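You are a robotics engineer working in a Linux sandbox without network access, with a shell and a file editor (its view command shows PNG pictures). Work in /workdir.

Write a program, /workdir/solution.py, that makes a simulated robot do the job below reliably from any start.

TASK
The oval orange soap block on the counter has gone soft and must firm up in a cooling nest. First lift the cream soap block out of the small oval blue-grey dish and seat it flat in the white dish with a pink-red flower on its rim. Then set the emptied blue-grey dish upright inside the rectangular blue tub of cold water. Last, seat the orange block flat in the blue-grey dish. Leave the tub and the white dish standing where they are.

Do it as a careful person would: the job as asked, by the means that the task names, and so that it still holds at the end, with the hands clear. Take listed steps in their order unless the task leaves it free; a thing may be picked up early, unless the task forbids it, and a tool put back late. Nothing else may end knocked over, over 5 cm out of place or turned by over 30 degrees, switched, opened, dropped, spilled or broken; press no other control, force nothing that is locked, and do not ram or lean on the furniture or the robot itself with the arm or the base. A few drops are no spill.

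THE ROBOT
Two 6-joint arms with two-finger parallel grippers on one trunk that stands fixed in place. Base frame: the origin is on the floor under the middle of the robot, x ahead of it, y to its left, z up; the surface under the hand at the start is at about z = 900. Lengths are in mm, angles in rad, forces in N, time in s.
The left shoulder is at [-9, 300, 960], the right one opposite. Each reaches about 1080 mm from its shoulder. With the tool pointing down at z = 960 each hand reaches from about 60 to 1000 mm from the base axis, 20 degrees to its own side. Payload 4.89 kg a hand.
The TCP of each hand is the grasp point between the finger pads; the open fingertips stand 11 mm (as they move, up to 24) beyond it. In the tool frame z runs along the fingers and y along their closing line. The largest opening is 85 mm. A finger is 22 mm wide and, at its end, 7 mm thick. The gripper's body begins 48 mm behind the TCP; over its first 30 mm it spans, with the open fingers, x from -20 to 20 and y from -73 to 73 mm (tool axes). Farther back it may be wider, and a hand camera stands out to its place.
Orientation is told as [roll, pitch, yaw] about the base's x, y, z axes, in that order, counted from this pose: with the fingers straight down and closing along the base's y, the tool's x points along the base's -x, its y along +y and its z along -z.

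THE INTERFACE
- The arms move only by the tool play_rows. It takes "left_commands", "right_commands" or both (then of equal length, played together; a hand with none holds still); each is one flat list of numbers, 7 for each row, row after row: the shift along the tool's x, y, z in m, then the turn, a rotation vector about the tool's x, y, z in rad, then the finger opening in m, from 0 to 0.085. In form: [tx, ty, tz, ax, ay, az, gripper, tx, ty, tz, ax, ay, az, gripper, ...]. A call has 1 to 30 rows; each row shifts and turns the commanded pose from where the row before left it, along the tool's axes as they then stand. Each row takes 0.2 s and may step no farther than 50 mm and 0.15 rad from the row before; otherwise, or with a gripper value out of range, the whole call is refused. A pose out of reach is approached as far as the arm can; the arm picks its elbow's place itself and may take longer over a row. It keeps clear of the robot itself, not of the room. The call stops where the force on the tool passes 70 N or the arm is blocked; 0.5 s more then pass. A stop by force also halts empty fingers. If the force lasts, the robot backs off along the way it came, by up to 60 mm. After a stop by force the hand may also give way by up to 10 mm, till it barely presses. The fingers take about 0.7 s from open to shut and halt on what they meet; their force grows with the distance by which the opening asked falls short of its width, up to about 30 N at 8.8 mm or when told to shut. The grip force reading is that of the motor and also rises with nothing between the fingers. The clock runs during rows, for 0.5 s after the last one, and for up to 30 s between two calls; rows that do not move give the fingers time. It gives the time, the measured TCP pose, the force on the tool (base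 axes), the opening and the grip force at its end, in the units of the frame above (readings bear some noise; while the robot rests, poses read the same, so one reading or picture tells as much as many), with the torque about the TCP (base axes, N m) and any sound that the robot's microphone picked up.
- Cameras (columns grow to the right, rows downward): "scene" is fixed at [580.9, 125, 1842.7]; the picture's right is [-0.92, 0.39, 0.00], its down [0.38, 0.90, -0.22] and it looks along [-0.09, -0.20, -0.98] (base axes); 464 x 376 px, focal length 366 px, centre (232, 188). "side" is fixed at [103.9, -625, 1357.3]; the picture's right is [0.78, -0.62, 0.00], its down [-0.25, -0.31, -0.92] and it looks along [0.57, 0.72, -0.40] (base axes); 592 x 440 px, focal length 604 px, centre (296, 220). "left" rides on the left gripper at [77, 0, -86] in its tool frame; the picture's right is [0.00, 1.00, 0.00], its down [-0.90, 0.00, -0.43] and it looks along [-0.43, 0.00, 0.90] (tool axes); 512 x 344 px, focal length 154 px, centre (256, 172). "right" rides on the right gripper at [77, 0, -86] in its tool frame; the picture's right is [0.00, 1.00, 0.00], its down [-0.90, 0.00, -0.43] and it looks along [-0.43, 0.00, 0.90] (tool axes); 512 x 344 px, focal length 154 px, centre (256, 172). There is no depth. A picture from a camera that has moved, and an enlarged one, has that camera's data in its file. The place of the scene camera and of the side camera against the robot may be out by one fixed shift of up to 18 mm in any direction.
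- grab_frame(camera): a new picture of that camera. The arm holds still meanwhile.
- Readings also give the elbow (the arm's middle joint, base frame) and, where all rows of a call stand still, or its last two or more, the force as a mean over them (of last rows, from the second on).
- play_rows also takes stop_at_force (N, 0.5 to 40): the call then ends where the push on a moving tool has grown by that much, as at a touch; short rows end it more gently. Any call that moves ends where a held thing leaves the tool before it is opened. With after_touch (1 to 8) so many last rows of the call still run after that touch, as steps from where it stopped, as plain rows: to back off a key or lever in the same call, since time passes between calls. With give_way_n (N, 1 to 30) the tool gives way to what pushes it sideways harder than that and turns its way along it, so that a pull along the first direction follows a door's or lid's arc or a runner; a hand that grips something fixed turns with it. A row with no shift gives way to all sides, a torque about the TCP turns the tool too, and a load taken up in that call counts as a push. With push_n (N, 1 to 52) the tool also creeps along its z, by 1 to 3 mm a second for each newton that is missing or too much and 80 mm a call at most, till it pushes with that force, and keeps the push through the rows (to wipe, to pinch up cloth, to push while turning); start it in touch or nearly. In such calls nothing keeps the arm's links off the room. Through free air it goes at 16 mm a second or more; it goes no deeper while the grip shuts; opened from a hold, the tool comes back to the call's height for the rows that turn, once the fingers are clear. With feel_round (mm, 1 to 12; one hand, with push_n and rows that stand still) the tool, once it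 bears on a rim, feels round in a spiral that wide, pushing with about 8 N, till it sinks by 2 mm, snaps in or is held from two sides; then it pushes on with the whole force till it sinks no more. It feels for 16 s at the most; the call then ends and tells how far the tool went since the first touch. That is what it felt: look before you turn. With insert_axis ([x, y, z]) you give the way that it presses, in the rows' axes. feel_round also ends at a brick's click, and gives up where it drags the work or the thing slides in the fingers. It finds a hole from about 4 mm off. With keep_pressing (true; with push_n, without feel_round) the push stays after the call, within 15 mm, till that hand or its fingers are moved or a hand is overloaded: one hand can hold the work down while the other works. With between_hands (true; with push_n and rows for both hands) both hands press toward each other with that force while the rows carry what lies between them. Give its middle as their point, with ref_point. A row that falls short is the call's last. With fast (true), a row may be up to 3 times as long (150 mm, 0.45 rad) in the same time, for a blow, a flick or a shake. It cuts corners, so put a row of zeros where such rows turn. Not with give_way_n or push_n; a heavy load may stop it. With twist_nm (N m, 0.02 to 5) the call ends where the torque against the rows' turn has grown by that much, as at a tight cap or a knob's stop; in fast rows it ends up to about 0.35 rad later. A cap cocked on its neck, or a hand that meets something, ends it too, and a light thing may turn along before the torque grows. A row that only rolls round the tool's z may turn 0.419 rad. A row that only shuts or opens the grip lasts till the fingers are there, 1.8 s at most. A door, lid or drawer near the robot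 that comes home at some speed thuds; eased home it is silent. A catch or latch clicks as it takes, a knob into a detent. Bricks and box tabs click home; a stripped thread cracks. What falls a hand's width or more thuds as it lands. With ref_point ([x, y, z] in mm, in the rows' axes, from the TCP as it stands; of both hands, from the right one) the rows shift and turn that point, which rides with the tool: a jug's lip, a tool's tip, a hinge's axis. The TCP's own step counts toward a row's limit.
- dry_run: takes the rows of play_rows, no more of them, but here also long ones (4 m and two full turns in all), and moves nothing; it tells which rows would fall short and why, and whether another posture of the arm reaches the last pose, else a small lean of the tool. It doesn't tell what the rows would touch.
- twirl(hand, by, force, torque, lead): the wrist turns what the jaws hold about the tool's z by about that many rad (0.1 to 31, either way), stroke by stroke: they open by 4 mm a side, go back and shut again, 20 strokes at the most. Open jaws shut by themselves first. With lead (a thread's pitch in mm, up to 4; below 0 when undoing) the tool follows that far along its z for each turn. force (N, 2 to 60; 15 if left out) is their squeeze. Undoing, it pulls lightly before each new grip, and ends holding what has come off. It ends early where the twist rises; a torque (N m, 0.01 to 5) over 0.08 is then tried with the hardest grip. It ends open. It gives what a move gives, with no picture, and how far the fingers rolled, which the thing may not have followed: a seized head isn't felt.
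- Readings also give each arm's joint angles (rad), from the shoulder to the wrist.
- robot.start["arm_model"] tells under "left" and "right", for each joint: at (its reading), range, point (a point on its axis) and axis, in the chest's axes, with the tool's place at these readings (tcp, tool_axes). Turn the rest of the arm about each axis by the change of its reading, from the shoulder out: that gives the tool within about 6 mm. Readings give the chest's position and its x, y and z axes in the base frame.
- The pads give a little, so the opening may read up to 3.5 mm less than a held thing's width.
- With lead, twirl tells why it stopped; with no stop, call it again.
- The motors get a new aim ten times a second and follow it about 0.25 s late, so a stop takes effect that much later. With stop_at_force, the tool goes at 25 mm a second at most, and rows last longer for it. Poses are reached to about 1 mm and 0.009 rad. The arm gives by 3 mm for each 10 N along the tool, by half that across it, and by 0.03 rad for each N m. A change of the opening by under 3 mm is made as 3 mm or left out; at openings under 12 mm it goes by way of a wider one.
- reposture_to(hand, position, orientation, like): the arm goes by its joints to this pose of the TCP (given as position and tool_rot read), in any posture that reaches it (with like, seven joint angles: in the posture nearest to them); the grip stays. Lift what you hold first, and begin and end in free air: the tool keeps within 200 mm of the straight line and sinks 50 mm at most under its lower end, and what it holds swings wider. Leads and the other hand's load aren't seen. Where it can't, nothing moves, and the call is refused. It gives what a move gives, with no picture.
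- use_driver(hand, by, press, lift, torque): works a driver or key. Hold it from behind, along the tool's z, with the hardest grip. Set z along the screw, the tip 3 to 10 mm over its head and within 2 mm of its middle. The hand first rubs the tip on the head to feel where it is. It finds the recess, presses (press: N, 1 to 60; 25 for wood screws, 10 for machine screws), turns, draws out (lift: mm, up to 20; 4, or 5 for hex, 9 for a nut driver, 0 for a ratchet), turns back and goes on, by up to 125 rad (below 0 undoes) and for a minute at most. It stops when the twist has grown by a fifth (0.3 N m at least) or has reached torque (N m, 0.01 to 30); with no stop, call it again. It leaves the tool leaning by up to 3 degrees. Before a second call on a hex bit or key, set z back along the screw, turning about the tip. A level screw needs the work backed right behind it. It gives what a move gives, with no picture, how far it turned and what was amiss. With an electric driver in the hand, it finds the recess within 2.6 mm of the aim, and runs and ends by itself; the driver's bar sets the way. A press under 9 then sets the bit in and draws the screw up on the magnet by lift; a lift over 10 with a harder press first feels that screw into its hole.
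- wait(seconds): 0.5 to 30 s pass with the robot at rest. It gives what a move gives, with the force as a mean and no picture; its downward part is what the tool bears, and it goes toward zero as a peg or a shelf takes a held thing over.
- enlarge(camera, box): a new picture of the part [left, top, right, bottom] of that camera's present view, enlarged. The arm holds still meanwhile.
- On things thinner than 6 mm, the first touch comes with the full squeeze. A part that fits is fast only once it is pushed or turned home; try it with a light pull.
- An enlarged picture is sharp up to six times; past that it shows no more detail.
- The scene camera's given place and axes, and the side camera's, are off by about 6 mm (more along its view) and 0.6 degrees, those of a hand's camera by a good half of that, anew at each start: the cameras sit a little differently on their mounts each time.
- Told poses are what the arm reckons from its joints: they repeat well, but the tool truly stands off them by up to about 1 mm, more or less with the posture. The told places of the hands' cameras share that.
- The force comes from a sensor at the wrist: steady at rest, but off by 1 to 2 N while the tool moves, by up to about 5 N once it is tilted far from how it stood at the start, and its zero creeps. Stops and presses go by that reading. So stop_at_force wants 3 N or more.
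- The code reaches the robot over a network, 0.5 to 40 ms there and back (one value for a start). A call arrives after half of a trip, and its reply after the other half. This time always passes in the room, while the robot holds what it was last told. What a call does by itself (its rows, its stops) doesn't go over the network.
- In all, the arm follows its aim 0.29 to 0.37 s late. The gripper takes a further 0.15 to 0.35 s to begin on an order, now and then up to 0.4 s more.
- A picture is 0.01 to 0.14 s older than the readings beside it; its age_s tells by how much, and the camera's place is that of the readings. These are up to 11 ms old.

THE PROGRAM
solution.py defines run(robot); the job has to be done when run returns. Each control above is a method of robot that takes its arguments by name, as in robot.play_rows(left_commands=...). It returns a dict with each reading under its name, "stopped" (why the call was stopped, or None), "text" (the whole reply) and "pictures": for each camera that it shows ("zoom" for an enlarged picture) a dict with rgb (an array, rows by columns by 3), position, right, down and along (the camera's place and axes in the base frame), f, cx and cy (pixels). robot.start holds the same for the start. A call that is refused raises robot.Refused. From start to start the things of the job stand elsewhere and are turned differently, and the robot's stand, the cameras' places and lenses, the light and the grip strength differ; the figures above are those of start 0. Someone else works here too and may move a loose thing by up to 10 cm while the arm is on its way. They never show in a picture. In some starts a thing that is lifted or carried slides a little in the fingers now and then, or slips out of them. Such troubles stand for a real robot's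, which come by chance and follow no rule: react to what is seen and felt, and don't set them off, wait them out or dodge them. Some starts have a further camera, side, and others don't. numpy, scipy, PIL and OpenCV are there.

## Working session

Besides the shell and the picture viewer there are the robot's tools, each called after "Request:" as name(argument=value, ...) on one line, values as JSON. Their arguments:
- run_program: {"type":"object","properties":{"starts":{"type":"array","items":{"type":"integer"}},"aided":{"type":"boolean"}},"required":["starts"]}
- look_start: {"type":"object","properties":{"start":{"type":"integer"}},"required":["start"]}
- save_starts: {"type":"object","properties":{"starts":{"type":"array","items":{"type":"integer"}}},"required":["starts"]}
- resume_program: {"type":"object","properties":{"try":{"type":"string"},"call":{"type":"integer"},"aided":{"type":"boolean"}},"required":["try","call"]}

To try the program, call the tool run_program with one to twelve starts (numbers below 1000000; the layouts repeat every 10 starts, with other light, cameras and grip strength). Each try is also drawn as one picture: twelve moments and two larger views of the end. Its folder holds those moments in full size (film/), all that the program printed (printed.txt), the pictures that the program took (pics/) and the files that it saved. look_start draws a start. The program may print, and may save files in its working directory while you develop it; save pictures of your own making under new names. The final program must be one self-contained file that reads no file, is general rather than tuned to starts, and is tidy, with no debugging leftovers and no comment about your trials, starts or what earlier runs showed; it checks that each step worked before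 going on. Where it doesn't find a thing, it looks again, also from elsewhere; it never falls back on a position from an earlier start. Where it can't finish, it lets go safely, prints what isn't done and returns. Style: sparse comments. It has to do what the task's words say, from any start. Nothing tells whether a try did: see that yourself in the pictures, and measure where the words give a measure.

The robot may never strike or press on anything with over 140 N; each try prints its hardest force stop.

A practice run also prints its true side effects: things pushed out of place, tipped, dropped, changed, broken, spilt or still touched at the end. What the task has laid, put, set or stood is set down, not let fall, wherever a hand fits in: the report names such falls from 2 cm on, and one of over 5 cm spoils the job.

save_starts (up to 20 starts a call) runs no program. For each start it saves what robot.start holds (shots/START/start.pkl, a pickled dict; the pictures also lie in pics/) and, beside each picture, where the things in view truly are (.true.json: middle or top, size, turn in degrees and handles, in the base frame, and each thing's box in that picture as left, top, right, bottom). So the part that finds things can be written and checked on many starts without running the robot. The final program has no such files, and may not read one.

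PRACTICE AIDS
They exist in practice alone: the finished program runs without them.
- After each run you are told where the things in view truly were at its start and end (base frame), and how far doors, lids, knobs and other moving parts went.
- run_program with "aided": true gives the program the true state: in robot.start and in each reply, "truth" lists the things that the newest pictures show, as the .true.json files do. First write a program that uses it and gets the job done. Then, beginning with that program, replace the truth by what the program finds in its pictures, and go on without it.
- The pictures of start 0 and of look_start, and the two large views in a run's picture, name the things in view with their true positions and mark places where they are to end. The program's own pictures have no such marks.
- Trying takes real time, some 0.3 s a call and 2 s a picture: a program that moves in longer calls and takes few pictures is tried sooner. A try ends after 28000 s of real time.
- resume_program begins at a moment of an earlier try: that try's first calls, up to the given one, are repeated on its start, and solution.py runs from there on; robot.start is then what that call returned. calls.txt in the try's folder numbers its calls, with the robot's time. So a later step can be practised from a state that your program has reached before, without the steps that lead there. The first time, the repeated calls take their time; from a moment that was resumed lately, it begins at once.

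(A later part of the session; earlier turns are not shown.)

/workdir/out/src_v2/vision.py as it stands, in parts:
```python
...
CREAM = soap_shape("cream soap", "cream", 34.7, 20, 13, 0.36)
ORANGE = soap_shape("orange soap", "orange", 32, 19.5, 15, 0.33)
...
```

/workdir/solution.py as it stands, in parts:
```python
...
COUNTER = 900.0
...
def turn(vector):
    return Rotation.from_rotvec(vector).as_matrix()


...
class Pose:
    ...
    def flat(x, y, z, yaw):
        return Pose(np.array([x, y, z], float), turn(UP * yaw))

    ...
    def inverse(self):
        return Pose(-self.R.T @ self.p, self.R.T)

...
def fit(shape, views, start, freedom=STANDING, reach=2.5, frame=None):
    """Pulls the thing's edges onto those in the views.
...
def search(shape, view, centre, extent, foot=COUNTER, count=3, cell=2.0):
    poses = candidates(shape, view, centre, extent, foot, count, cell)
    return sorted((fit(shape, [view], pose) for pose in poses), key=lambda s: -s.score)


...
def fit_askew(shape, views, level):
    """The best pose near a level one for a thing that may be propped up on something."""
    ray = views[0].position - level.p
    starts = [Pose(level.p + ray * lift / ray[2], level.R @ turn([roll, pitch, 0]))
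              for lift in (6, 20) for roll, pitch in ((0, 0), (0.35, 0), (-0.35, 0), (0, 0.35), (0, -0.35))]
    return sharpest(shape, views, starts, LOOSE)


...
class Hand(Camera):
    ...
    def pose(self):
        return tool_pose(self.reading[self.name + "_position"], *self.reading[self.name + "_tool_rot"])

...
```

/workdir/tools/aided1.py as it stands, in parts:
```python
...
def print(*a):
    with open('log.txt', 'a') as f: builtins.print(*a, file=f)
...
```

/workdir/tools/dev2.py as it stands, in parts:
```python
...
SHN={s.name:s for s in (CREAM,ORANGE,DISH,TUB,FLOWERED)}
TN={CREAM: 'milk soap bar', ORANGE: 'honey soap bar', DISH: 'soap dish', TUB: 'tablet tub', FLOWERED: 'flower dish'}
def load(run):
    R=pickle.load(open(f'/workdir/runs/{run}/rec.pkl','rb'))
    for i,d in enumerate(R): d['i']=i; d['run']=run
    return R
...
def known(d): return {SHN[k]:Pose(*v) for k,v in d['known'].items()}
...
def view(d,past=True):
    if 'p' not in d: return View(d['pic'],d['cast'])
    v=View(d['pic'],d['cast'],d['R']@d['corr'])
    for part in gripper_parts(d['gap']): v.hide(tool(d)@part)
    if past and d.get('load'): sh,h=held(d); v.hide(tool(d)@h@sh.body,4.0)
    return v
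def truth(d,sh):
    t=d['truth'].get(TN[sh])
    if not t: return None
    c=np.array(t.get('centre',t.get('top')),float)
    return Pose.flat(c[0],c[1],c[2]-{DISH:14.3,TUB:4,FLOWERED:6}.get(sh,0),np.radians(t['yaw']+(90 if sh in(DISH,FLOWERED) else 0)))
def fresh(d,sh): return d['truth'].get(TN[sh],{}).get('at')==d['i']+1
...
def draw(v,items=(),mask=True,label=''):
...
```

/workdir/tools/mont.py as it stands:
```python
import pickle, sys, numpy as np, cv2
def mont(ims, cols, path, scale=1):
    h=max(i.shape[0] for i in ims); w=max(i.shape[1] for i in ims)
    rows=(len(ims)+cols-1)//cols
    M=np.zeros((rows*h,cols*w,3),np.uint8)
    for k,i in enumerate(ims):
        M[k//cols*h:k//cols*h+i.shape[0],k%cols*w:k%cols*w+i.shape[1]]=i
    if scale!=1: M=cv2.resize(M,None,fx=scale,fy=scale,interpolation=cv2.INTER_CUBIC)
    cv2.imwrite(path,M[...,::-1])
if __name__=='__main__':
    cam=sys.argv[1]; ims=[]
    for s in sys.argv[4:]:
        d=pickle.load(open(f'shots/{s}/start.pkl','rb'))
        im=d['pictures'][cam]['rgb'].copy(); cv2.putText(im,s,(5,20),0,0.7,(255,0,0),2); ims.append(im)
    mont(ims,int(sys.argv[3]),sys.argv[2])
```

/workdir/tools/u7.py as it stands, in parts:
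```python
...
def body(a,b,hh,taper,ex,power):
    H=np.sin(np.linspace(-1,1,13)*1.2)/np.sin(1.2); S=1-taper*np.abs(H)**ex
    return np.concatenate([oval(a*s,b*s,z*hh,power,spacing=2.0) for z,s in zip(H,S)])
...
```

View /workdir/runs/017_start204/film.png

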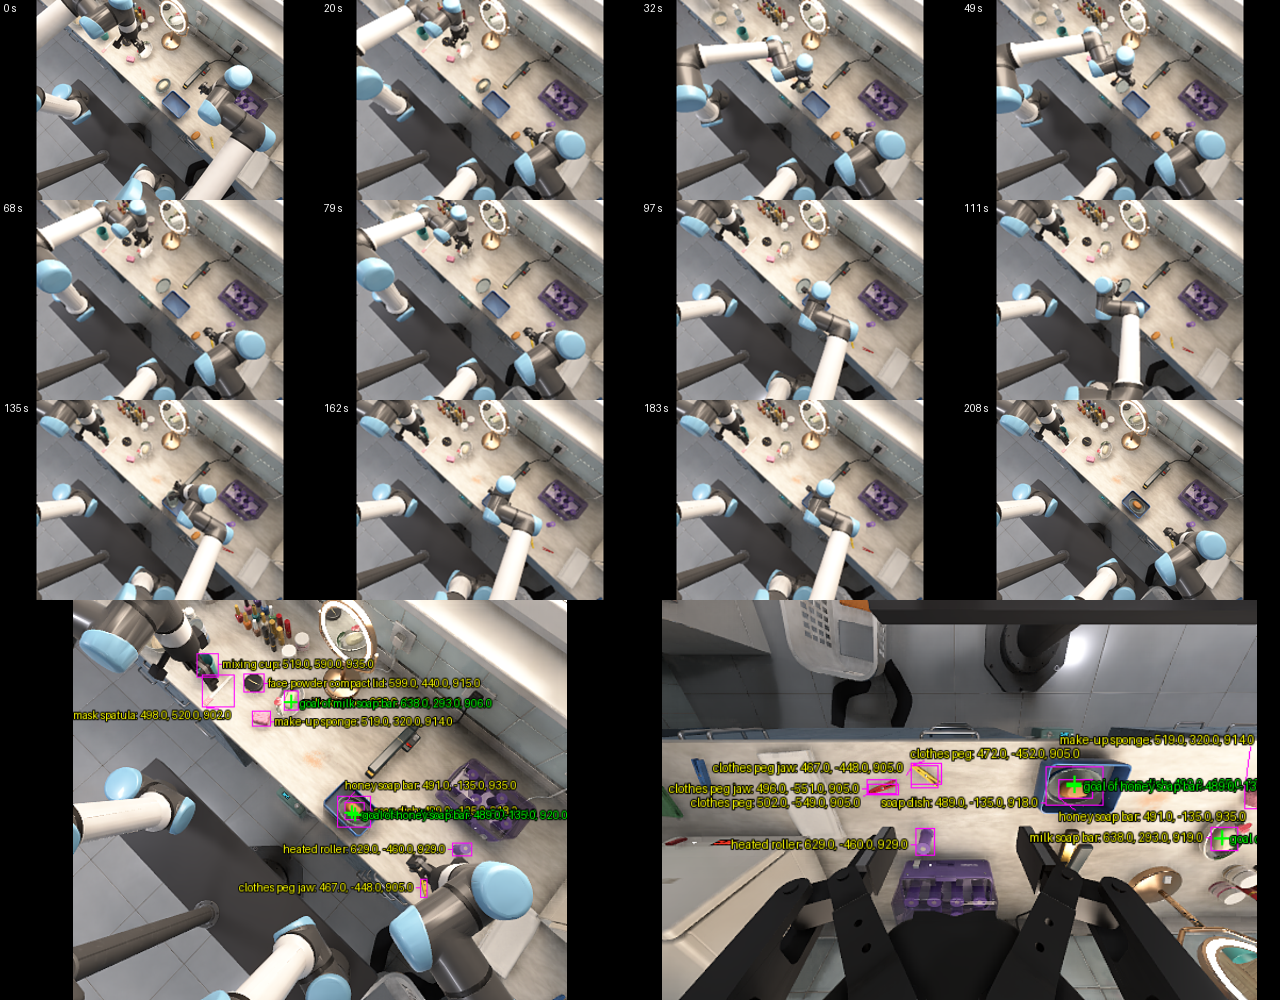

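```bash
cd /workdir && ls runs/017_start204/pics | grep -v json | tr '\n' ' ' | head -c 2500; echo; sed -n '96,150p' runs/017_start204/calls.txt | awk '{printf "%s:%s%s ", $1,$2,substr($4,1,1)}'
```

```text
000_left.png 000_right.png 000_scene.png 000_side.png 002_left.png 004_right.png 005_scene.png 006_zoom.png 007_zoom.png 008_zoom.png 009_zoom.png 010_zoom.png 011_zoom.png 012_zoom.png 016_zoom.png 018_zoom.png 020_zoom.png 023_zoom.png 025_zoom.png 026_left.png 029_zoom.png 030_zoom.png 031_left.png 035_zoom.png 037_zoom.png 041_zoom.png 047_zoom.png 048_left.png 051_zoom.png 053_zoom.png 055_zoom.png 056_left.png 060_zoom.png 063_zoom.png 066_zoom.png 069_zoom.png 070_zoom.png 072_zoom.png 073_zoom.png 082_zoom.png 083_zoom.png 087_zoom.png 089_zoom.png 092_zoom.png 095_zoom.png 097_zoom.png 098_right.png 101_zoom.png 102_right.png 106_zoom.png 108_zoom.png 112_zoom.png 118_zoom.png 119_right.png 121_zoom.png 123_zoom.png 124_right.png 128_zoom.png 130_zoom.png 134_zoom.png 136_zoom.png 137_zoom.png 139_zoom.png 140_zoom.png 142_zoom.png 143_zoom.png 152_zoom.png 153_zoom.png 155_zoom.png 156_zoom.png 157_right.png 159_zoom.png 160_right.png 164_zoom.png 166_zoom.png 169_zoom.png 173_zoom.png 174_zoom.png 176_zoom.png 177_zoom.png 185_zoom.png 186_zoom.png 188_zoom.png 189_zoom.png 190_zoom.png 191_zoom.png 195_zoom.png 196_zoom.png 
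96:121.9p 97:123.6p 98:125.3p 99:125.3e 100:125.5g 101:126.4p 102:126.4e 103:129.5p 104:129.5e 105:129.8g 106:134.7p 107:136.5p 108:136.6e 109:139.4p 110:139.4e 111:141.1p 112:143.3p 113:143.4e 114:146.4p 115:146.4e 116:146.7e 117:148.6p 118:148.6e 119:148.9e 120:150.0p 121:150.0e 122:150.3e 123:153.0p 124:155.4p 125:156.7p 126:158.3p 127:159.6p 128:161.6p 129:161.6e 130:161.8e 131:163.0p 132:163.0e 133:163.2e 134:163.5g 135:165.7p 136:165.8e 137:165.9g 138:167.3p 139:171.6p 140:171.6e 141:174.4p 142:174.5e 143:176.5p 144:178.8p 145:178.8e 146:179.9p 147:182.8p 148:182.8e 149:183.0e 150:185.5p 
```

```bash
cd /workdir && python - <<'E'
import sys; sys.path.insert(0,'tools')
from mont import mont
import cv2
names=['037_zoom','041_zoom','047_zoom','055_zoom','108_zoom','112_zoom','118_zoom','123_zoom']
ims=[cv2.resize(cv2.imread(f'runs/017_start204/pics/{n}.png')[...,::-1].copy(),(400,300)) for n in names]
for im,n in zip(ims,names): cv2.putText(im,n,(4,16),0,.55,(255,255,0),2)
mont(ims,4,'out/m.png',0.8)
E
```

```text
(no output)
```

View /workdir/out/m.png

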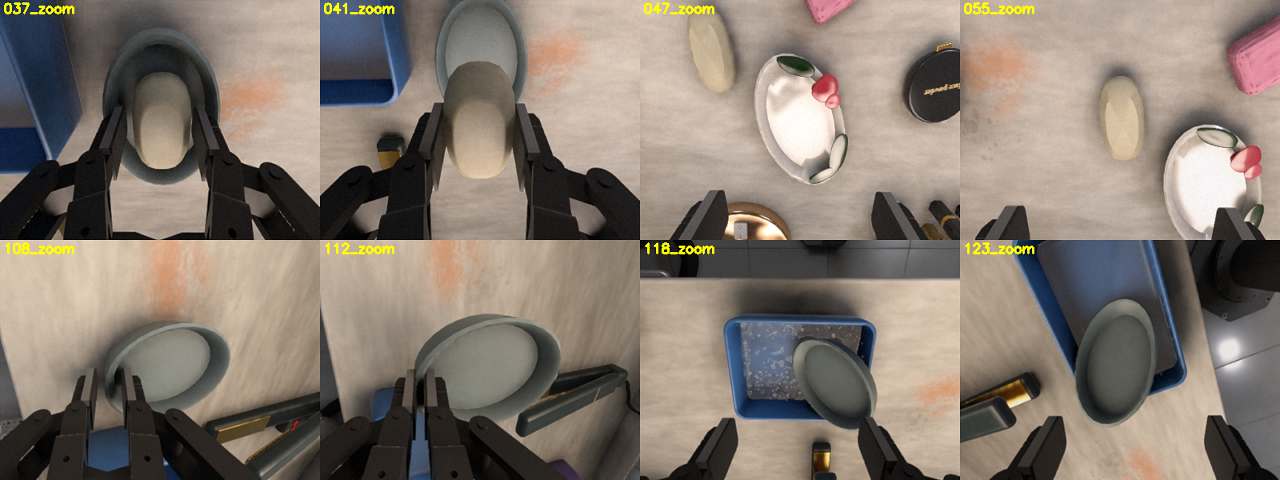

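```bash
cd /workdir && cat > tools/w1.py <<'E'
import sys; sys.path.insert(0,'/workdir/tools')
from dev2 import *
import pickle
rows=[]
for run in sorted(x.split('/')[-2] for x in glob.glob('/workdir/runs/01[2-6]*/rec.pkl')):
    for d in load(run):
        last=d['tag'].split('/')[-1]
        for sh in (CREAM,ORANGE):
            if last=='locate:'+sh.name.split()[0] and d['zoom'] and fresh(d,sh):
                t=d['truth'][TN[sh]]
                rows.append((d,sh.name,t.get('tilt',0)))
print(len(rows))
pickle.dump(rows,open('/workdir/out/soaplooks.pkl','wb'))
print([(d['run'][4:],d['i'],n[0],round(t),round(d['truth'][TN[SHN[n]]]['centre'][2])) for d,n,t in rows if 8<t<172])
E
python tools/w1.py
```

```text
132
[('start41', 70, 'o', 95, 939), ('start41', 71, 'o', 95, 939), ('start41', 78, 'o', 95, 939), ('start41', 85, 'o', 95, 939), ('start41', 92, 'o', 95, 939), ('start41', 99, 'o', 95, 919), ('start41', 100, 'o', 95, 919), ('start41', 107, 'o', 95, 919), ('start41', 108, 'o', 95, 919), ('start45', 23, 'c', 61, 918), ('start45', 26, 'c', 61, 918), ('start45', 27, 'c', 61, 918), ('start45', 33, 'c', 61, 918), ('start45', 39, 'c', 61, 918), ('start45', 46, 'c', 61, 918), ('start45', 56, 'c', 61, 924), ('start45', 57, 'c', 61, 924), ('start45', 61, 'c', 61, 924), ('start45', 62, 'c', 61, 924)]
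```

```bash
cd /workdir && cmp solution.py out/solution_baseline_017.py && diff -r src out/src_v2 && cat > tools/w2.py <<'E'
import sys; sys.path.insert(0,'/workdir/tools')
from dev2 import *
rows=pickle.load(open('/workdir/out/soaplooks.pkl','rb'))
ONSIDE=np.array([30,30,1.5,0.15,0.1,0.5])
def ground(d,shape,point):
    fl=[pose.p[2]+v.floor for v,pose in known(d).items() if v.floor and v.half[0]>shape.half[0] and np.all(np.abs(pose.inverse()@point)[:2]<0.55*np.array(v.half))]
    return max(fl,default=COUNTER)
out=[];ims=[]
for d,n,t in rows:
    sh=SHN[n]; v=view(d); tp=truth(d,sh)
    if np.linalg.norm((tp.p-known(d)[sh].p)[:2])>40: continue
    foot=ground(d,sh,tp.p)
    lv=search(sh,v,tp.p[:2],(40,40),foot)[0]
    res=[]
    for roll in (1.07,-1.07,1.57):
        R=lv.pose.R@turn([roll,0,0]); lift=-(sh.body@R.T)[:,2].min()-sh.rest
        ray=v.position-lv.pose.p
        st=Pose(lv.pose.p+ray*lift/ray[2],R)
        res.append(fit(sh,[v],st,ONSIDE,3.5,Pose.flat(*st.p,lv.pose.yaw)))
    ak=fit_askew(sh,[v],lv.pose)
    best=max(res,key=lambda s:s.edge)
    out.append((8<t<172,best.edge/lv.edge))
    if 8<t<172 or best.edge>0.95*lv.edge:
        print(d['run'][4:],d['i'],n[0],'tt',round(t),'level e%.2f s%.2f'%(lv.edge,lv.score),'side',' '.join('%.2f/t%d'%(s.edge,np.degrees(s.pose.tilt)) for s in res),'s%.2f'%best.score,(best.pose.p-tp.p).round(1),'| askew %.2f t%d low%.0f'%(ak.edge,np.degrees(ak.pose.tilt),(ak.pose@sh.body)[:,2].min()-foot))
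    if 8<t<172 and len(ims)<40: ims.append(cv2.resize(draw(v,[(sh,lv.pose,(255,0,0)),(sh,best.pose,(0,255,0))],label=str(d['i'])),(400,300)))
o=np.array(out); print('flat ratios',np.percentile(o[o[:,0]==0,1],[50,90,99,100]).round(2),'side',np.sort(o[o[:,0]==1,1]).round(2))
mont(ims[0:2]+ims[5:7]+ims[10:12]+ims[15:17],4,'/workdir/out/m.png',0.8)
E
python tools/w2.py
```

```text
start123 17 c tt 0 level e0.70 s0.69 side 0.67/t33 0.67/t31 0.40/t82 s0.67 [-2.5 -0.   7.5] | askew 0.69 t5 low-1
start123 27 c tt 0 level e0.63 s0.61 side 0.62/t34 0.62/t36 0.36/t87 s0.60 [-1.9 -1.2  7.2] | askew 0.63 t18 low-1
start123 54 o tt 0 level e0.81 s0.74 side 0.78/t62 0.79/t70 0.71/t78 s0.33 [-0.8 -0.8  3.1] | askew 0.82 t2 low-4
start123 64 o tt 0 level e0.74 s0.66 side 0.73/t68 0.72/t66 0.65/t80 s0.28 [-0.8 -1.   3.3] | askew 0.74 t9 low-7
start123 66 o tt 0 level e0.74 s0.66 side 0.73/t68 0.72/t66 0.65/t80 s0.28 [-0.8 -1.   3.3] | askew 0.74 t9 low-7
start123 70 c tt 0 level e0.62 s0.60 side 0.63/t33 0.62/t35 0.35/t86 s0.60 [-1.6 -1.3  7.2] | askew 0.63 t16 low-2
start124 15 c tt 0 level e0.59 s0.57 side 0.58/t30 0.44/t56 0.46/t73 s0.56 [-1.7  0.3  7.7] | askew 0.59 t3 low1
start124 25 c tt 0 level e0.51 s0.40 side 0.41/t53 0.50/t38 0.40/t72 s0.39 [-2.4  1.   6.7] | askew 0.51 t2 low1
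start124 46 o tt 0 level e0.82 s0.77 side 0.79/t62 0.78/t68 0.66/t79 s0.40 [-0.2  0.4  3.4] | askew 0.82 t3 low-3
start124 56 o tt 0 level e0.79 s0.74 side 0.77/t41 0.78/t60 0.77/t85 s0.74 [ 0.8 -0.3  2.6] | askew 0.78 t22 low-4
start124 58 o tt 0 level e0.78 s0.74 side 0.77/t42 0.78/t57 0.77/t86 s0.75 [ 0.8 -0.2  2.4] | askew 0.79 t9 low-2
start124 62 c tt 0 level e0.53 s0.42 side 0.43/t54 0.52/t37 0.41/t72 s0.41 [-2.3  1.1  6.7] | askew 0.53 t3 low1
start150 16 c tt 0 level e0.67 s0.53 side 0.65/t32 0.65/t28 0.42/t85 s0.49 [-2.9 -0.9  7.2] | askew 0.67 t4 low-1
start150 26 c tt 0 level e0.55 s0.51 side 0.55/t25 0.55/t36 0.44/t55 s0.50 [-2.4 -1.   7.3] | askew 0.56 t3 low1
start150 47 o tt 0 level e0.82 s0.76 side 0.79/t65 0.79/t67 0.67/t82 s0.37 [-1.6  0.6  3.5] | askew 0.82 t5 low-5
start150 57 o tt 0 level e0.75 s0.65 side 0.72/t67 0.72/t64 0.61/t81 s0.26 [-2.3 -0.1  3.4] | askew 0.75 t6 low-5
start150 59 o tt 0 level e0.75 s0.66 side 0.73/t64 0.73/t67 0.63/t80 s0.27 [-2.3 -0.1  3.4] | askew 0.76 t5 low-5
start150 63 c tt 0 level e0.55 s0.51 side 0.55/t25 0.54/t36 0.37/t82 s0.50 [-2.5 -0.9  7.4] | askew 0.55 t5 low-0
start157 15 c tt 0 level e0.53 s0.50 side 0.51/t36 0.51/t34 0.30/t81 s0.48 [-2.  -0.2  7.2] | askew 0.53 t4 low-3
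start157 25 c tt 0 level e0.48 s0.44 side 0.42/t31 0.48/t46 0.46/t55 s0.43 [-2.6 -0.6  6.5] | askew 0.48 t33 low14
start157 46 o tt 0 level e0.76 s0.67 side 0.74/t51 0.75/t49 0.73/t83 s0.68 [-0.9  0.   2.2] | askew 0.77 t9 low-4
start157 56 o tt 0 level e0.64 s0.58 side 0.64/t41 0.63/t60 0.63/t82 s0.32 [-1.4  0.8  4.5] | askew 0.64 t14 low-0
start157 58 o tt 0 level e0.65 s0.59 side 0.64/t41 0.64/t60 0.63/t82 s0.59 [-1.2  0.5  3.3] | askew 0.65 t21 low-2
start157 62 c tt 0 level e0.49 s0.45 side 0.43/t30 0.49/t45 0.46/t55 s0.44 [-2.6 -0.8  6.5] | askew 0.49 t26 low-9
start21 15 c tt 0 level e0.69 s0.68 side 0.67/t32 0.67/t30 0.37/t81 s0.67 [-2.1 -0.4  7.2] | askew 0.69 t4 low-1
start21 25 c tt 0 level e0.56 s0.55 side 0.55/t20 0.56/t45 0.54/t54 s0.53 [-2.2  0.3  6.3] | askew 0.56 t17 low-3
start21 46 o tt 0 level e0.76 s0.66 side 0.74/t49 0.75/t50 0.73/t85 s0.66 [-1.8  0.1  2. ] | askew 0.76 t0 low-2
start21 52 o tt 0 level e0.73 s0.60 side 0.71/t46 0.72/t52 0.70/t86 s0.59 [-1.8 -0.4  2.8] | askew 0.73 t12 low-3
start21 58 o tt 0 level e0.72 s0.60 side 0.70/t48 0.70/t50 0.69/t83 s0.59 [-1.4 -0.3  2.7] | askew 0.72 t10 low-3
start21 64 o tt 0 level e0.71 s0.59 side 0.70/t48 0.71/t50 0.69/t82 s0.59 [-2.1 -0.5  2.9] | askew 0.72 t11 low-3
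start21 70 o tt 0 level e0.71 s0.59 side 0.69/t49 0.70/t50 0.68/t83 s0.59 [-1.9 -0.4  2.7] | askew 0.71 t3 low-1
start21 76 o tt 0 level e0.72 s0.59 side 0.70/t48 0.71/t51 0.69/t84 s0.59 [-1.9 -0.3  2.6] | askew 0.72 t9 low-2
start21 82 o tt 0 level e0.72 s0.59 side 0.70/t48 0.71/t51 0.69/t83 s0.59 [-2.  -0.6  2.8] | askew 0.72 t3 low-0
start21 88 o tt 0 level e0.70 s0.58 side 0.69/t48 0.70/t50 0.68/t83 s0.58 [-1.9 -0.5  2.8] | askew 0.70 t3 low-1
start21 94 o tt 0 level e0.72 s0.59 side 0.70/t48 0.71/t51 0.70/t83 s0.60 [-1.7 -0.3  2.7] | askew 0.72 t3 low-1
start21 100 o tt 0 level e0.72 s0.60 side 0.70/t48 0.72/t50 0.70/t83 s0.59 [-1.7 -0.4  2.7] | askew 0.72 t10 low-3
start22 15 c tt 0 level e0.70 s0.58 side 0.68/t33 0.67/t32 0.43/t83 s0.53 [-1.6 -0.8  7.7] | askew 0.70 t2 low-0
start22 25 c tt 0 level e0.54 s0.50 side 0.40/t42 0.53/t49 0.44/t71 s0.45 [-1.3 -0.7  5.9] | askew 0.56 t19 low-6
start22 51 o tt 0 level e0.83 s0.74 side 0.81/t50 0.83/t49 0.81/t87 s0.74 [-0.9  1.   1.6] | askew 0.83 t5 low-5
start22 61 o tt 0 level e0.81 s0.77 side 0.79/t62 0.79/t70 0.71/t79 s0.36 [-2.1  1.1  3.4] | askew 0.82 t4 low-4
start22 63 o tt 0 level e0.81 s0.77 side 0.79/t62 0.79/t70 0.70/t78 s0.36 [-2.1  0.2  3.6] | askew 0.82 t4 low-4
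start22 67 c tt 0 level e0.54 s0.50 side 0.50/t25 0.52/t49 0.51/t58 s0.45 [-1.5 -0.9  5.9] | askew 0.54 t19 low-6
start21 15 c tt 0 level e0.69 s0.69 side 0.67/t33 0.67/t31 0.38/t83 s0.66 [-1.7 -0.3  7.8] | askew 0.70 t6 low-1
start21 25 c tt 0 level e0.56 s0.54 side 0.56/t18 0.56/t42 0.55/t50 s0.53 [-1.8  0.2  6.4] | askew 0.57 t18 low-3
start21 46 o tt 0 level e0.76 s0.66 side 0.74/t51 0.75/t49 0.73/t83 s0.66 [-1.9 -0.1  2.2] | askew 0.77 t0 low-2
start21 56 o tt 0 level e0.76 s0.67 side 0.74/t65 0.73/t67 0.73/t70 s0.27 [-2.7  0.1  3.9] | askew 0.76 t8 low-5
start21 58 o tt 0 level e0.74 s0.66 side 0.72/t65 0.72/t67 0.62/t78 s0.27 [-2.7  0.1  4. ] | askew 0.75 t7 low-4
start21 62 c tt 0 level e0.59 s0.56 side 0.58/t17 0.58/t42 0.57/t49 s0.55 [-1.5  0.5  6.5] | askew 0.59 t6 low0
start28 15 c tt 0 level e0.69 s0.68 side 0.68/t25 0.68/t24 0.45/t72 s0.67 [-2.3  0.8  7.8] | askew 0.69 t0 low4
start28 25 c tt 0 level e0.56 s0.53 side 0.56/t25 0.55/t32 0.38/t70 s0.52 [-1.9  0.2  7.3] | askew 0.57 t2 low1
start28 46 o tt 0 level e0.77 s0.73 side 0.75/t63 0.74/t70 0.75/t73 s0.37 [ 0.5 -0.5  3.6] | askew 0.78 t4 low-5
start28 55 o tt 0 level e0.77 s0.73 side 0.74/t62 0.74/t70 0.74/t74 s0.34 [-0.8  1.4  3.6] | askew 0.77 t4 low-4
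start28 65 o tt 0 level e0.76 s0.73 side 0.75/t46 0.76/t53 0.74/t82 s0.72 [0.6 0.5 3.8] | askew 0.77 t5 low1
start28 67 o tt 0 level e0.76 s0.72 side 0.74/t46 0.75/t53 0.74/t82 s0.72 [0.6 0.5 3.8] | askew 0.76 t10 low-0
start28 71 c tt 0 level e0.56 s0.53 side 0.56/t25 0.55/t32 0.38/t70 s0.53 [-1.9  0.2  7.3] | askew 0.57 t3 low1
start29 15 c tt 0 level e0.69 s0.68 side 0.67/t27 0.68/t27 0.50/t74 s0.67 [-1.9  0.8  7.4] | askew 0.69 t1 low2
start29 25 c tt 0 level e0.58 s0.56 side 0.58/t21 0.58/t42 0.45/t69 s0.56 [-0.9 -0.6  7.2] | askew 0.58 t3 low-0
start29 54 o tt 0 level e0.75 s0.71 side 0.72/t69 0.72/t62 0.72/t73 s0.34 [-0.  -1.   3.7] | askew 0.75 t2 low-4
start29 64 o tt 0 level e0.69 s0.66 side 0.67/t54 0.69/t47 0.67/t80 s0.65 [ 0.7 -1.8  3.4] | askew 0.69 t3 low-1
start29 66 o tt 0 level e0.70 s0.66 side 0.67/t54 0.69/t48 0.67/t79 s0.65 [ 0.6 -1.9  3.6] | askew 0.70 t4 low-1
start29 70 c tt 0 level e0.59 s0.57 side 0.59/t20 0.59/t42 0.45/t69 s0.57 [-1.  -0.7  7.2] | askew 0.60 t2 low0
start36 15 c tt 0 level e0.65 s0.64 side 0.64/t24 0.64/t25 0.45/t72 s0.63 [-2.3 -0.2  7.8] | askew 0.65 t2 low4
start36 25 c tt 0 level e0.49 s0.47 side 0.39/t38 0.48/t45 0.38/t72 s0.46 [-2.6 -1.   6.4] | askew 0.49 t2 low1
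start36 46 o tt 0 level e0.74 s0.69 side 0.72/t61 0.72/t68 0.71/t72 s0.35 [-1.1 -0.2  3.9] | askew 0.75 t2 low-2
start36 56 o tt 0 level e0.68 s0.66 side 0.67/t47 0.68/t52 0.67/t82 s0.66 [-0.9 -0.6  3.7] | askew 0.69 t16 low-2
start36 58 o tt 0 level e0.69 s0.67 side 0.68/t46 0.69/t52 0.68/t82 s0.66 [-1.  -0.6  3.8] | askew 0.69 t7 low0
start36 62 c tt 0 level e0.48 s0.46 side 0.41/t34 0.48/t46 0.40/t69 s0.45 [-2.5 -1.2  6.3] | askew 0.48 t3 low2
start21 15 c tt 0 level e0.59 s0.57 side 0.58/t17 0.59/t44 0.57/t51 s0.55 [-1.5  0.4  6.3] | askew 0.59 t19 low-3
start21 27 c tt 0 level e0.59 s0.57 side 0.59/t17 0.59/t42 0.57/t49 s0.56 [-1.6  0.4  6.4] | askew 0.59 t5 low1
start21 54 o tt 0 level e0.73 s0.61 side 0.71/t50 0.72/t50 0.70/t82 s0.61 [-1.8 -0.6  2.7] | askew 0.73 t1 low-1
start21 61 o tt 0 level e0.77 s0.68 side 0.75/t51 0.76/t49 0.74/t82 s0.69 [-2.1 -0.   2.5] | askew 0.78 t2 low-2
start21 71 o tt 0 level e0.75 s0.67 side 0.73/t67 0.73/t65 0.63/t80 s0.29 [-2.8  0.4  3.9] | askew 0.75 t13 low-5
start21 73 o tt 0 level e0.76 s0.67 side 0.74/t65 0.73/t67 0.62/t80 s0.28 [-2.8  0.3  3.8] | askew 0.76 t6 low-5
start21 77 c tt 0 level e0.59 s0.57 side 0.58/t17 0.58/t42 0.57/t49 s0.55 [-1.4  0.4  6.4] | askew 0.59 t6 low0
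start41 15 c tt 0 level e0.72 s0.69 side 0.72/t26 0.71/t26 0.51/t69 s0.70 [-2.3 -0.2  7.6] | askew 0.73 t1 low2
start41 24 c tt 0 level e0.63 s0.49 side 0.62/t17 0.63/t47 0.62/t54 s0.49 [-2.8 -0.5  5.7] | askew 0.63 t4 low1
start41 31 c tt 0 level e0.60 s0.52 side 0.59/t18 0.59/t48 0.58/t56 s0.52 [-2.3  0.4  5.6] | askew 0.60 t17 low-5
start41 41 c tt 0 level e0.61 s0.46 side 0.61/t16 0.61/t42 0.60/t49 s0.50 [-2.2  0.1  7.7] | askew 0.61 t3 low2
start41 62 o tt 0 level e0.81 s0.73 side 0.79/t53 0.80/t49 0.79/t85 s0.74 [-0.3 -1.2  2.1] | askew 0.81 t16 low-7
start41 71 o tt 95 level e0.53 s0.45 side 0.77/t83 0.65/t76 0.77/t85 s0.30 [ 0.9 -0.9  1.4] | askew 0.57 t30 low-29
start41 78 o tt 95 level e0.54 s0.46 side 0.63/t76 0.76/t76 0.78/t89 s0.29 [ 0.7 -0.6  1. ] | askew 0.61 t24 low-24
start41 85 o tt 95 level e0.53 s0.46 side 0.62/t77 0.76/t75 0.77/t89 s0.29 [ 0.5 -1.1  0.9] | askew 0.60 t31 low-21
start41 92 o tt 95 level e0.55 s0.47 side 0.63/t76 0.76/t75 0.78/t89 s0.29 [ 0.3 -1.   1.1] | askew 0.60 t19 low-23
start41 99 o tt 95 level e0.49 s0.41 side 0.76/t79 0.79/t86 0.79/t87 s0.32 [ 1.5 -1.1 -0.3] | askew 0.64 t21 low-30
start41 100 o tt 95 level e0.52 s0.44 side 0.58/t62 0.74/t61 0.76/t83 s0.29 [ 1.4 -0.7 -1. ] | askew 0.64 t17 low-22
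start41 107 o tt 95 level e0.48 s0.40 side 0.76/t82 0.80/t86 0.80/t87 s0.31 [ 1.8 -1.1 -0.7] | askew 0.60 t19 low-35
start41 108 o tt 95 level e0.53 s0.45 side 0.58/t62 0.75/t60 0.76/t83 s0.30 [ 1.6 -0.4 -1.1] | askew 0.66 t14 low-18
start41 118 o tt 180 level e0.77 s0.73 side 0.75/t62 0.75/t65 0.64/t80 s0.34 [-1.7 -1.4  4.8] | askew 0.78 t7 low-3
start41 120 o tt 180 level e0.77 s0.73 side 0.75/t62 0.74/t65 0.64/t80 s0.34 [-1.6 -1.4  4.7] | askew 0.77 t7 low-3
start41 124 c tt 0 level e0.63 s0.50 side 0.63/t16 0.63/t42 0.61/t49 s0.58 [-2.3  0.4  6.5] | askew 0.63 t4 low1
start44 15 c tt 0 level e0.58 s0.55 side 0.57/t30 0.57/t30 0.42/t74 s0.54 [-1.2  1.3  7.2] | askew 0.58 t7 low-1
start44 27 c tt 0 level e0.42 s0.33 side 0.35/t50 0.41/t41 0.33/t75 s0.32 [-1.2  1.   6.5] | askew 0.42 t4 low1
start44 35 c tt 180 level e0.43 s0.33 side 0.30/t57 0.43/t41 0.35/t87 s0.34 [-0.5 -0.1  6.4] | askew 0.43 t13 low-3
start45 15 c tt 0 level e0.70 s0.69 side 0.69/t27 0.69/t25 0.51/t74 s0.68 [-1.9  0.3  7.6] | askew 0.70 t0 low2
start45 26 c tt 61 level e0.32 s0.24 side 0.55/t60 0.55/t88 0.54/t89 s0.17 [ 0.5 -0.7  1.3] | askew 0.43 t55 low-30
start45 27 c tt 61 level e0.40 s0.30 side 0.58/t60 0.58/t69 0.58/t72 s0.25 [-0.1 -0.9  1.1] | askew 0.58 t63 low4
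start45 33 c tt 61 level e0.30 s0.21 side 0.51/t61 0.51/t85 0.50/t83 s0.15 [ 0.  -0.3  1.2] | askew 0.51 t60 low-0
start45 39 c tt 61 level e0.29 s0.21 side 0.52/t61 0.52/t84 0.51/t82 s0.15 [ 0.  -0.5  1.2] | askew 0.52 t59 low-2
start45 46 c tt 61 level e0.29 s0.21 side 0.53/t61 0.53/t84 0.52/t82 s0.15 [0.7 0.  1.3] | askew 0.53 t60 low0
start45 56 c tt 61 level e0.34 s0.24 side 0.59/t60 0.59/t78 0.59/t81 s0.27 [ 0.7 -0.3  1.3] | askew 0.59 t62 low3
start45 57 c tt 61 level e0.34 s0.26 side 0.62/t61 0.33/t59 0.62/t74 s0.24 [ 0.4 -0.8  1.4] | askew 0.62 t61 low0
start45 61 c tt 61 level e0.33 s0.24 side 0.58/t60 0.58/t81 0.58/t84 s0.25 [0.6 0.  1.4] | askew 0.58 t61 low2
start45 62 c tt 61 level e0.34 s0.26 side 0.62/t61 0.33/t61 0.62/t73 s0.24 [ 0.1 -0.5  1.3] | askew 0.62 t61 low0
start45 72 c tt 0 level e0.61 s0.57 side 0.51/t49 0.59/t43 0.47/t73 s0.56 [-1.5 -0.1  6.2] | askew 0.61 t31 low-10
start45 93 o tt 0 level e0.83 s0.76 side 0.81/t51 0.82/t52 0.81/t88 s0.76 [ 0.1 -0.3  1.4] | askew 0.83 t5 low-4
start45 102 o tt 180 level e0.77 s0.76 side 0.76/t54 0.76/t46 0.75/t81 s0.75 [-0.5  0.4  3.1] | askew 0.78 t3 low-0
start45 109 o tt 180 level e0.77 s0.76 side 0.76/t54 0.76/t47 0.75/t80 s0.75 [-0.4  0.   3.2] | askew 0.77 t4 low-0
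start45 116 o tt 180 level e0.78 s0.76 side 0.76/t54 0.76/t47 0.75/t80 s0.75 [-0.7  0.2  3.2] | askew 0.77 t7 low-0
start45 123 o tt 180 level e0.81 s0.74 side 0.79/t55 0.81/t46 0.78/t80 s0.74 [ 0.3 -0.1  2.5] | askew 0.82 t2 low-3
start45 133 o tt 180 level e0.80 s0.78 side 0.77/t45 0.79/t54 0.77/t86 s0.77 [-0.1  0.1  2.7] | askew 0.79 t5 low-1
start45 135 o tt 180 level e0.79 s0.78 side 0.78/t45 0.79/t54 0.77/t87 s0.78 [-0.2  0.1  2.7] | askew 0.79 t19 low-4
start45 139 c tt 0 level e0.60 s0.56 side 0.52/t48 0.59/t42 0.49/t74 s0.56 [-1.1  0.1  6.4] | askew 0.60 t0 low2
start47 15 c tt 0 level e0.65 s0.61 side 0.62/t34 0.62/t33 0.37/t81 s0.59 [-2.9  1.1  7.7] | askew 0.64 t7 low-3
start47 34 c tt 180 level e0.58 s0.51 side 0.47/t45 0.57/t41 0.45/t73 s0.51 [-3.   0.3  6.4] | askew 0.55 t21 low13
start47 55 o tt 0 level e0.83 s0.72 side 0.80/t53 0.82/t48 0.80/t82 s0.73 [-1.  -0.7  2.2] | askew 0.83 t1 low-3
start47 64 o tt 180 level e0.73 s0.66 side 0.71/t45 0.72/t55 0.72/t83 s0.67 [-1.5  0.5  3.3] | askew 0.73 t5 low0
start47 71 o tt 180 level e0.75 s0.70 side 0.74/t48 0.75/t52 0.73/t80 s0.70 [-1.4  0.2  3.6] | askew 0.76 t24 low-5
start47 78 o tt 180 level e0.76 s0.71 side 0.74/t48 0.75/t52 0.74/t79 s0.71 [-1.3  0.2  3.7] | askew 0.75 t18 low-1
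start47 85 o tt 180 level e0.79 s0.69 side 0.78/t44 0.78/t58 0.77/t84 s0.69 [-0.3 -0.1  0.9] | askew 0.79 t0 low-4
start47 86 o tt 180 level e0.81 s0.72 side 0.80/t48 0.81/t54 0.80/t87 s0.72 [-0.2 -0.5  1.1] | askew 0.82 t3 low-3
start47 96 o tt 180 level e0.76 s0.68 side 0.74/t43 0.75/t57 0.73/t80 s0.67 [-1.  -0.8  3.6] | askew 0.76 t11 low1
start47 98 o tt 180 level e0.77 s0.69 side 0.75/t43 0.75/t56 0.74/t80 s0.68 [-1.  -0.8  3.5] | askew 0.77 t15 low-1
start47 102 c tt 180 level e0.59 s0.52 side 0.47/t44 0.58/t40 0.46/t70 s0.51 [-2.8  0.3  6.5] | askew 0.56 t32 low16
flat ratios [0.99 1.   1.   1.01] side [1.41 1.44 1.44 1.45 1.45 1.45 1.47 1.63 1.66 1.73 1.75 1.76 1.78 1.79
 1.83 1.83 1.83]
```

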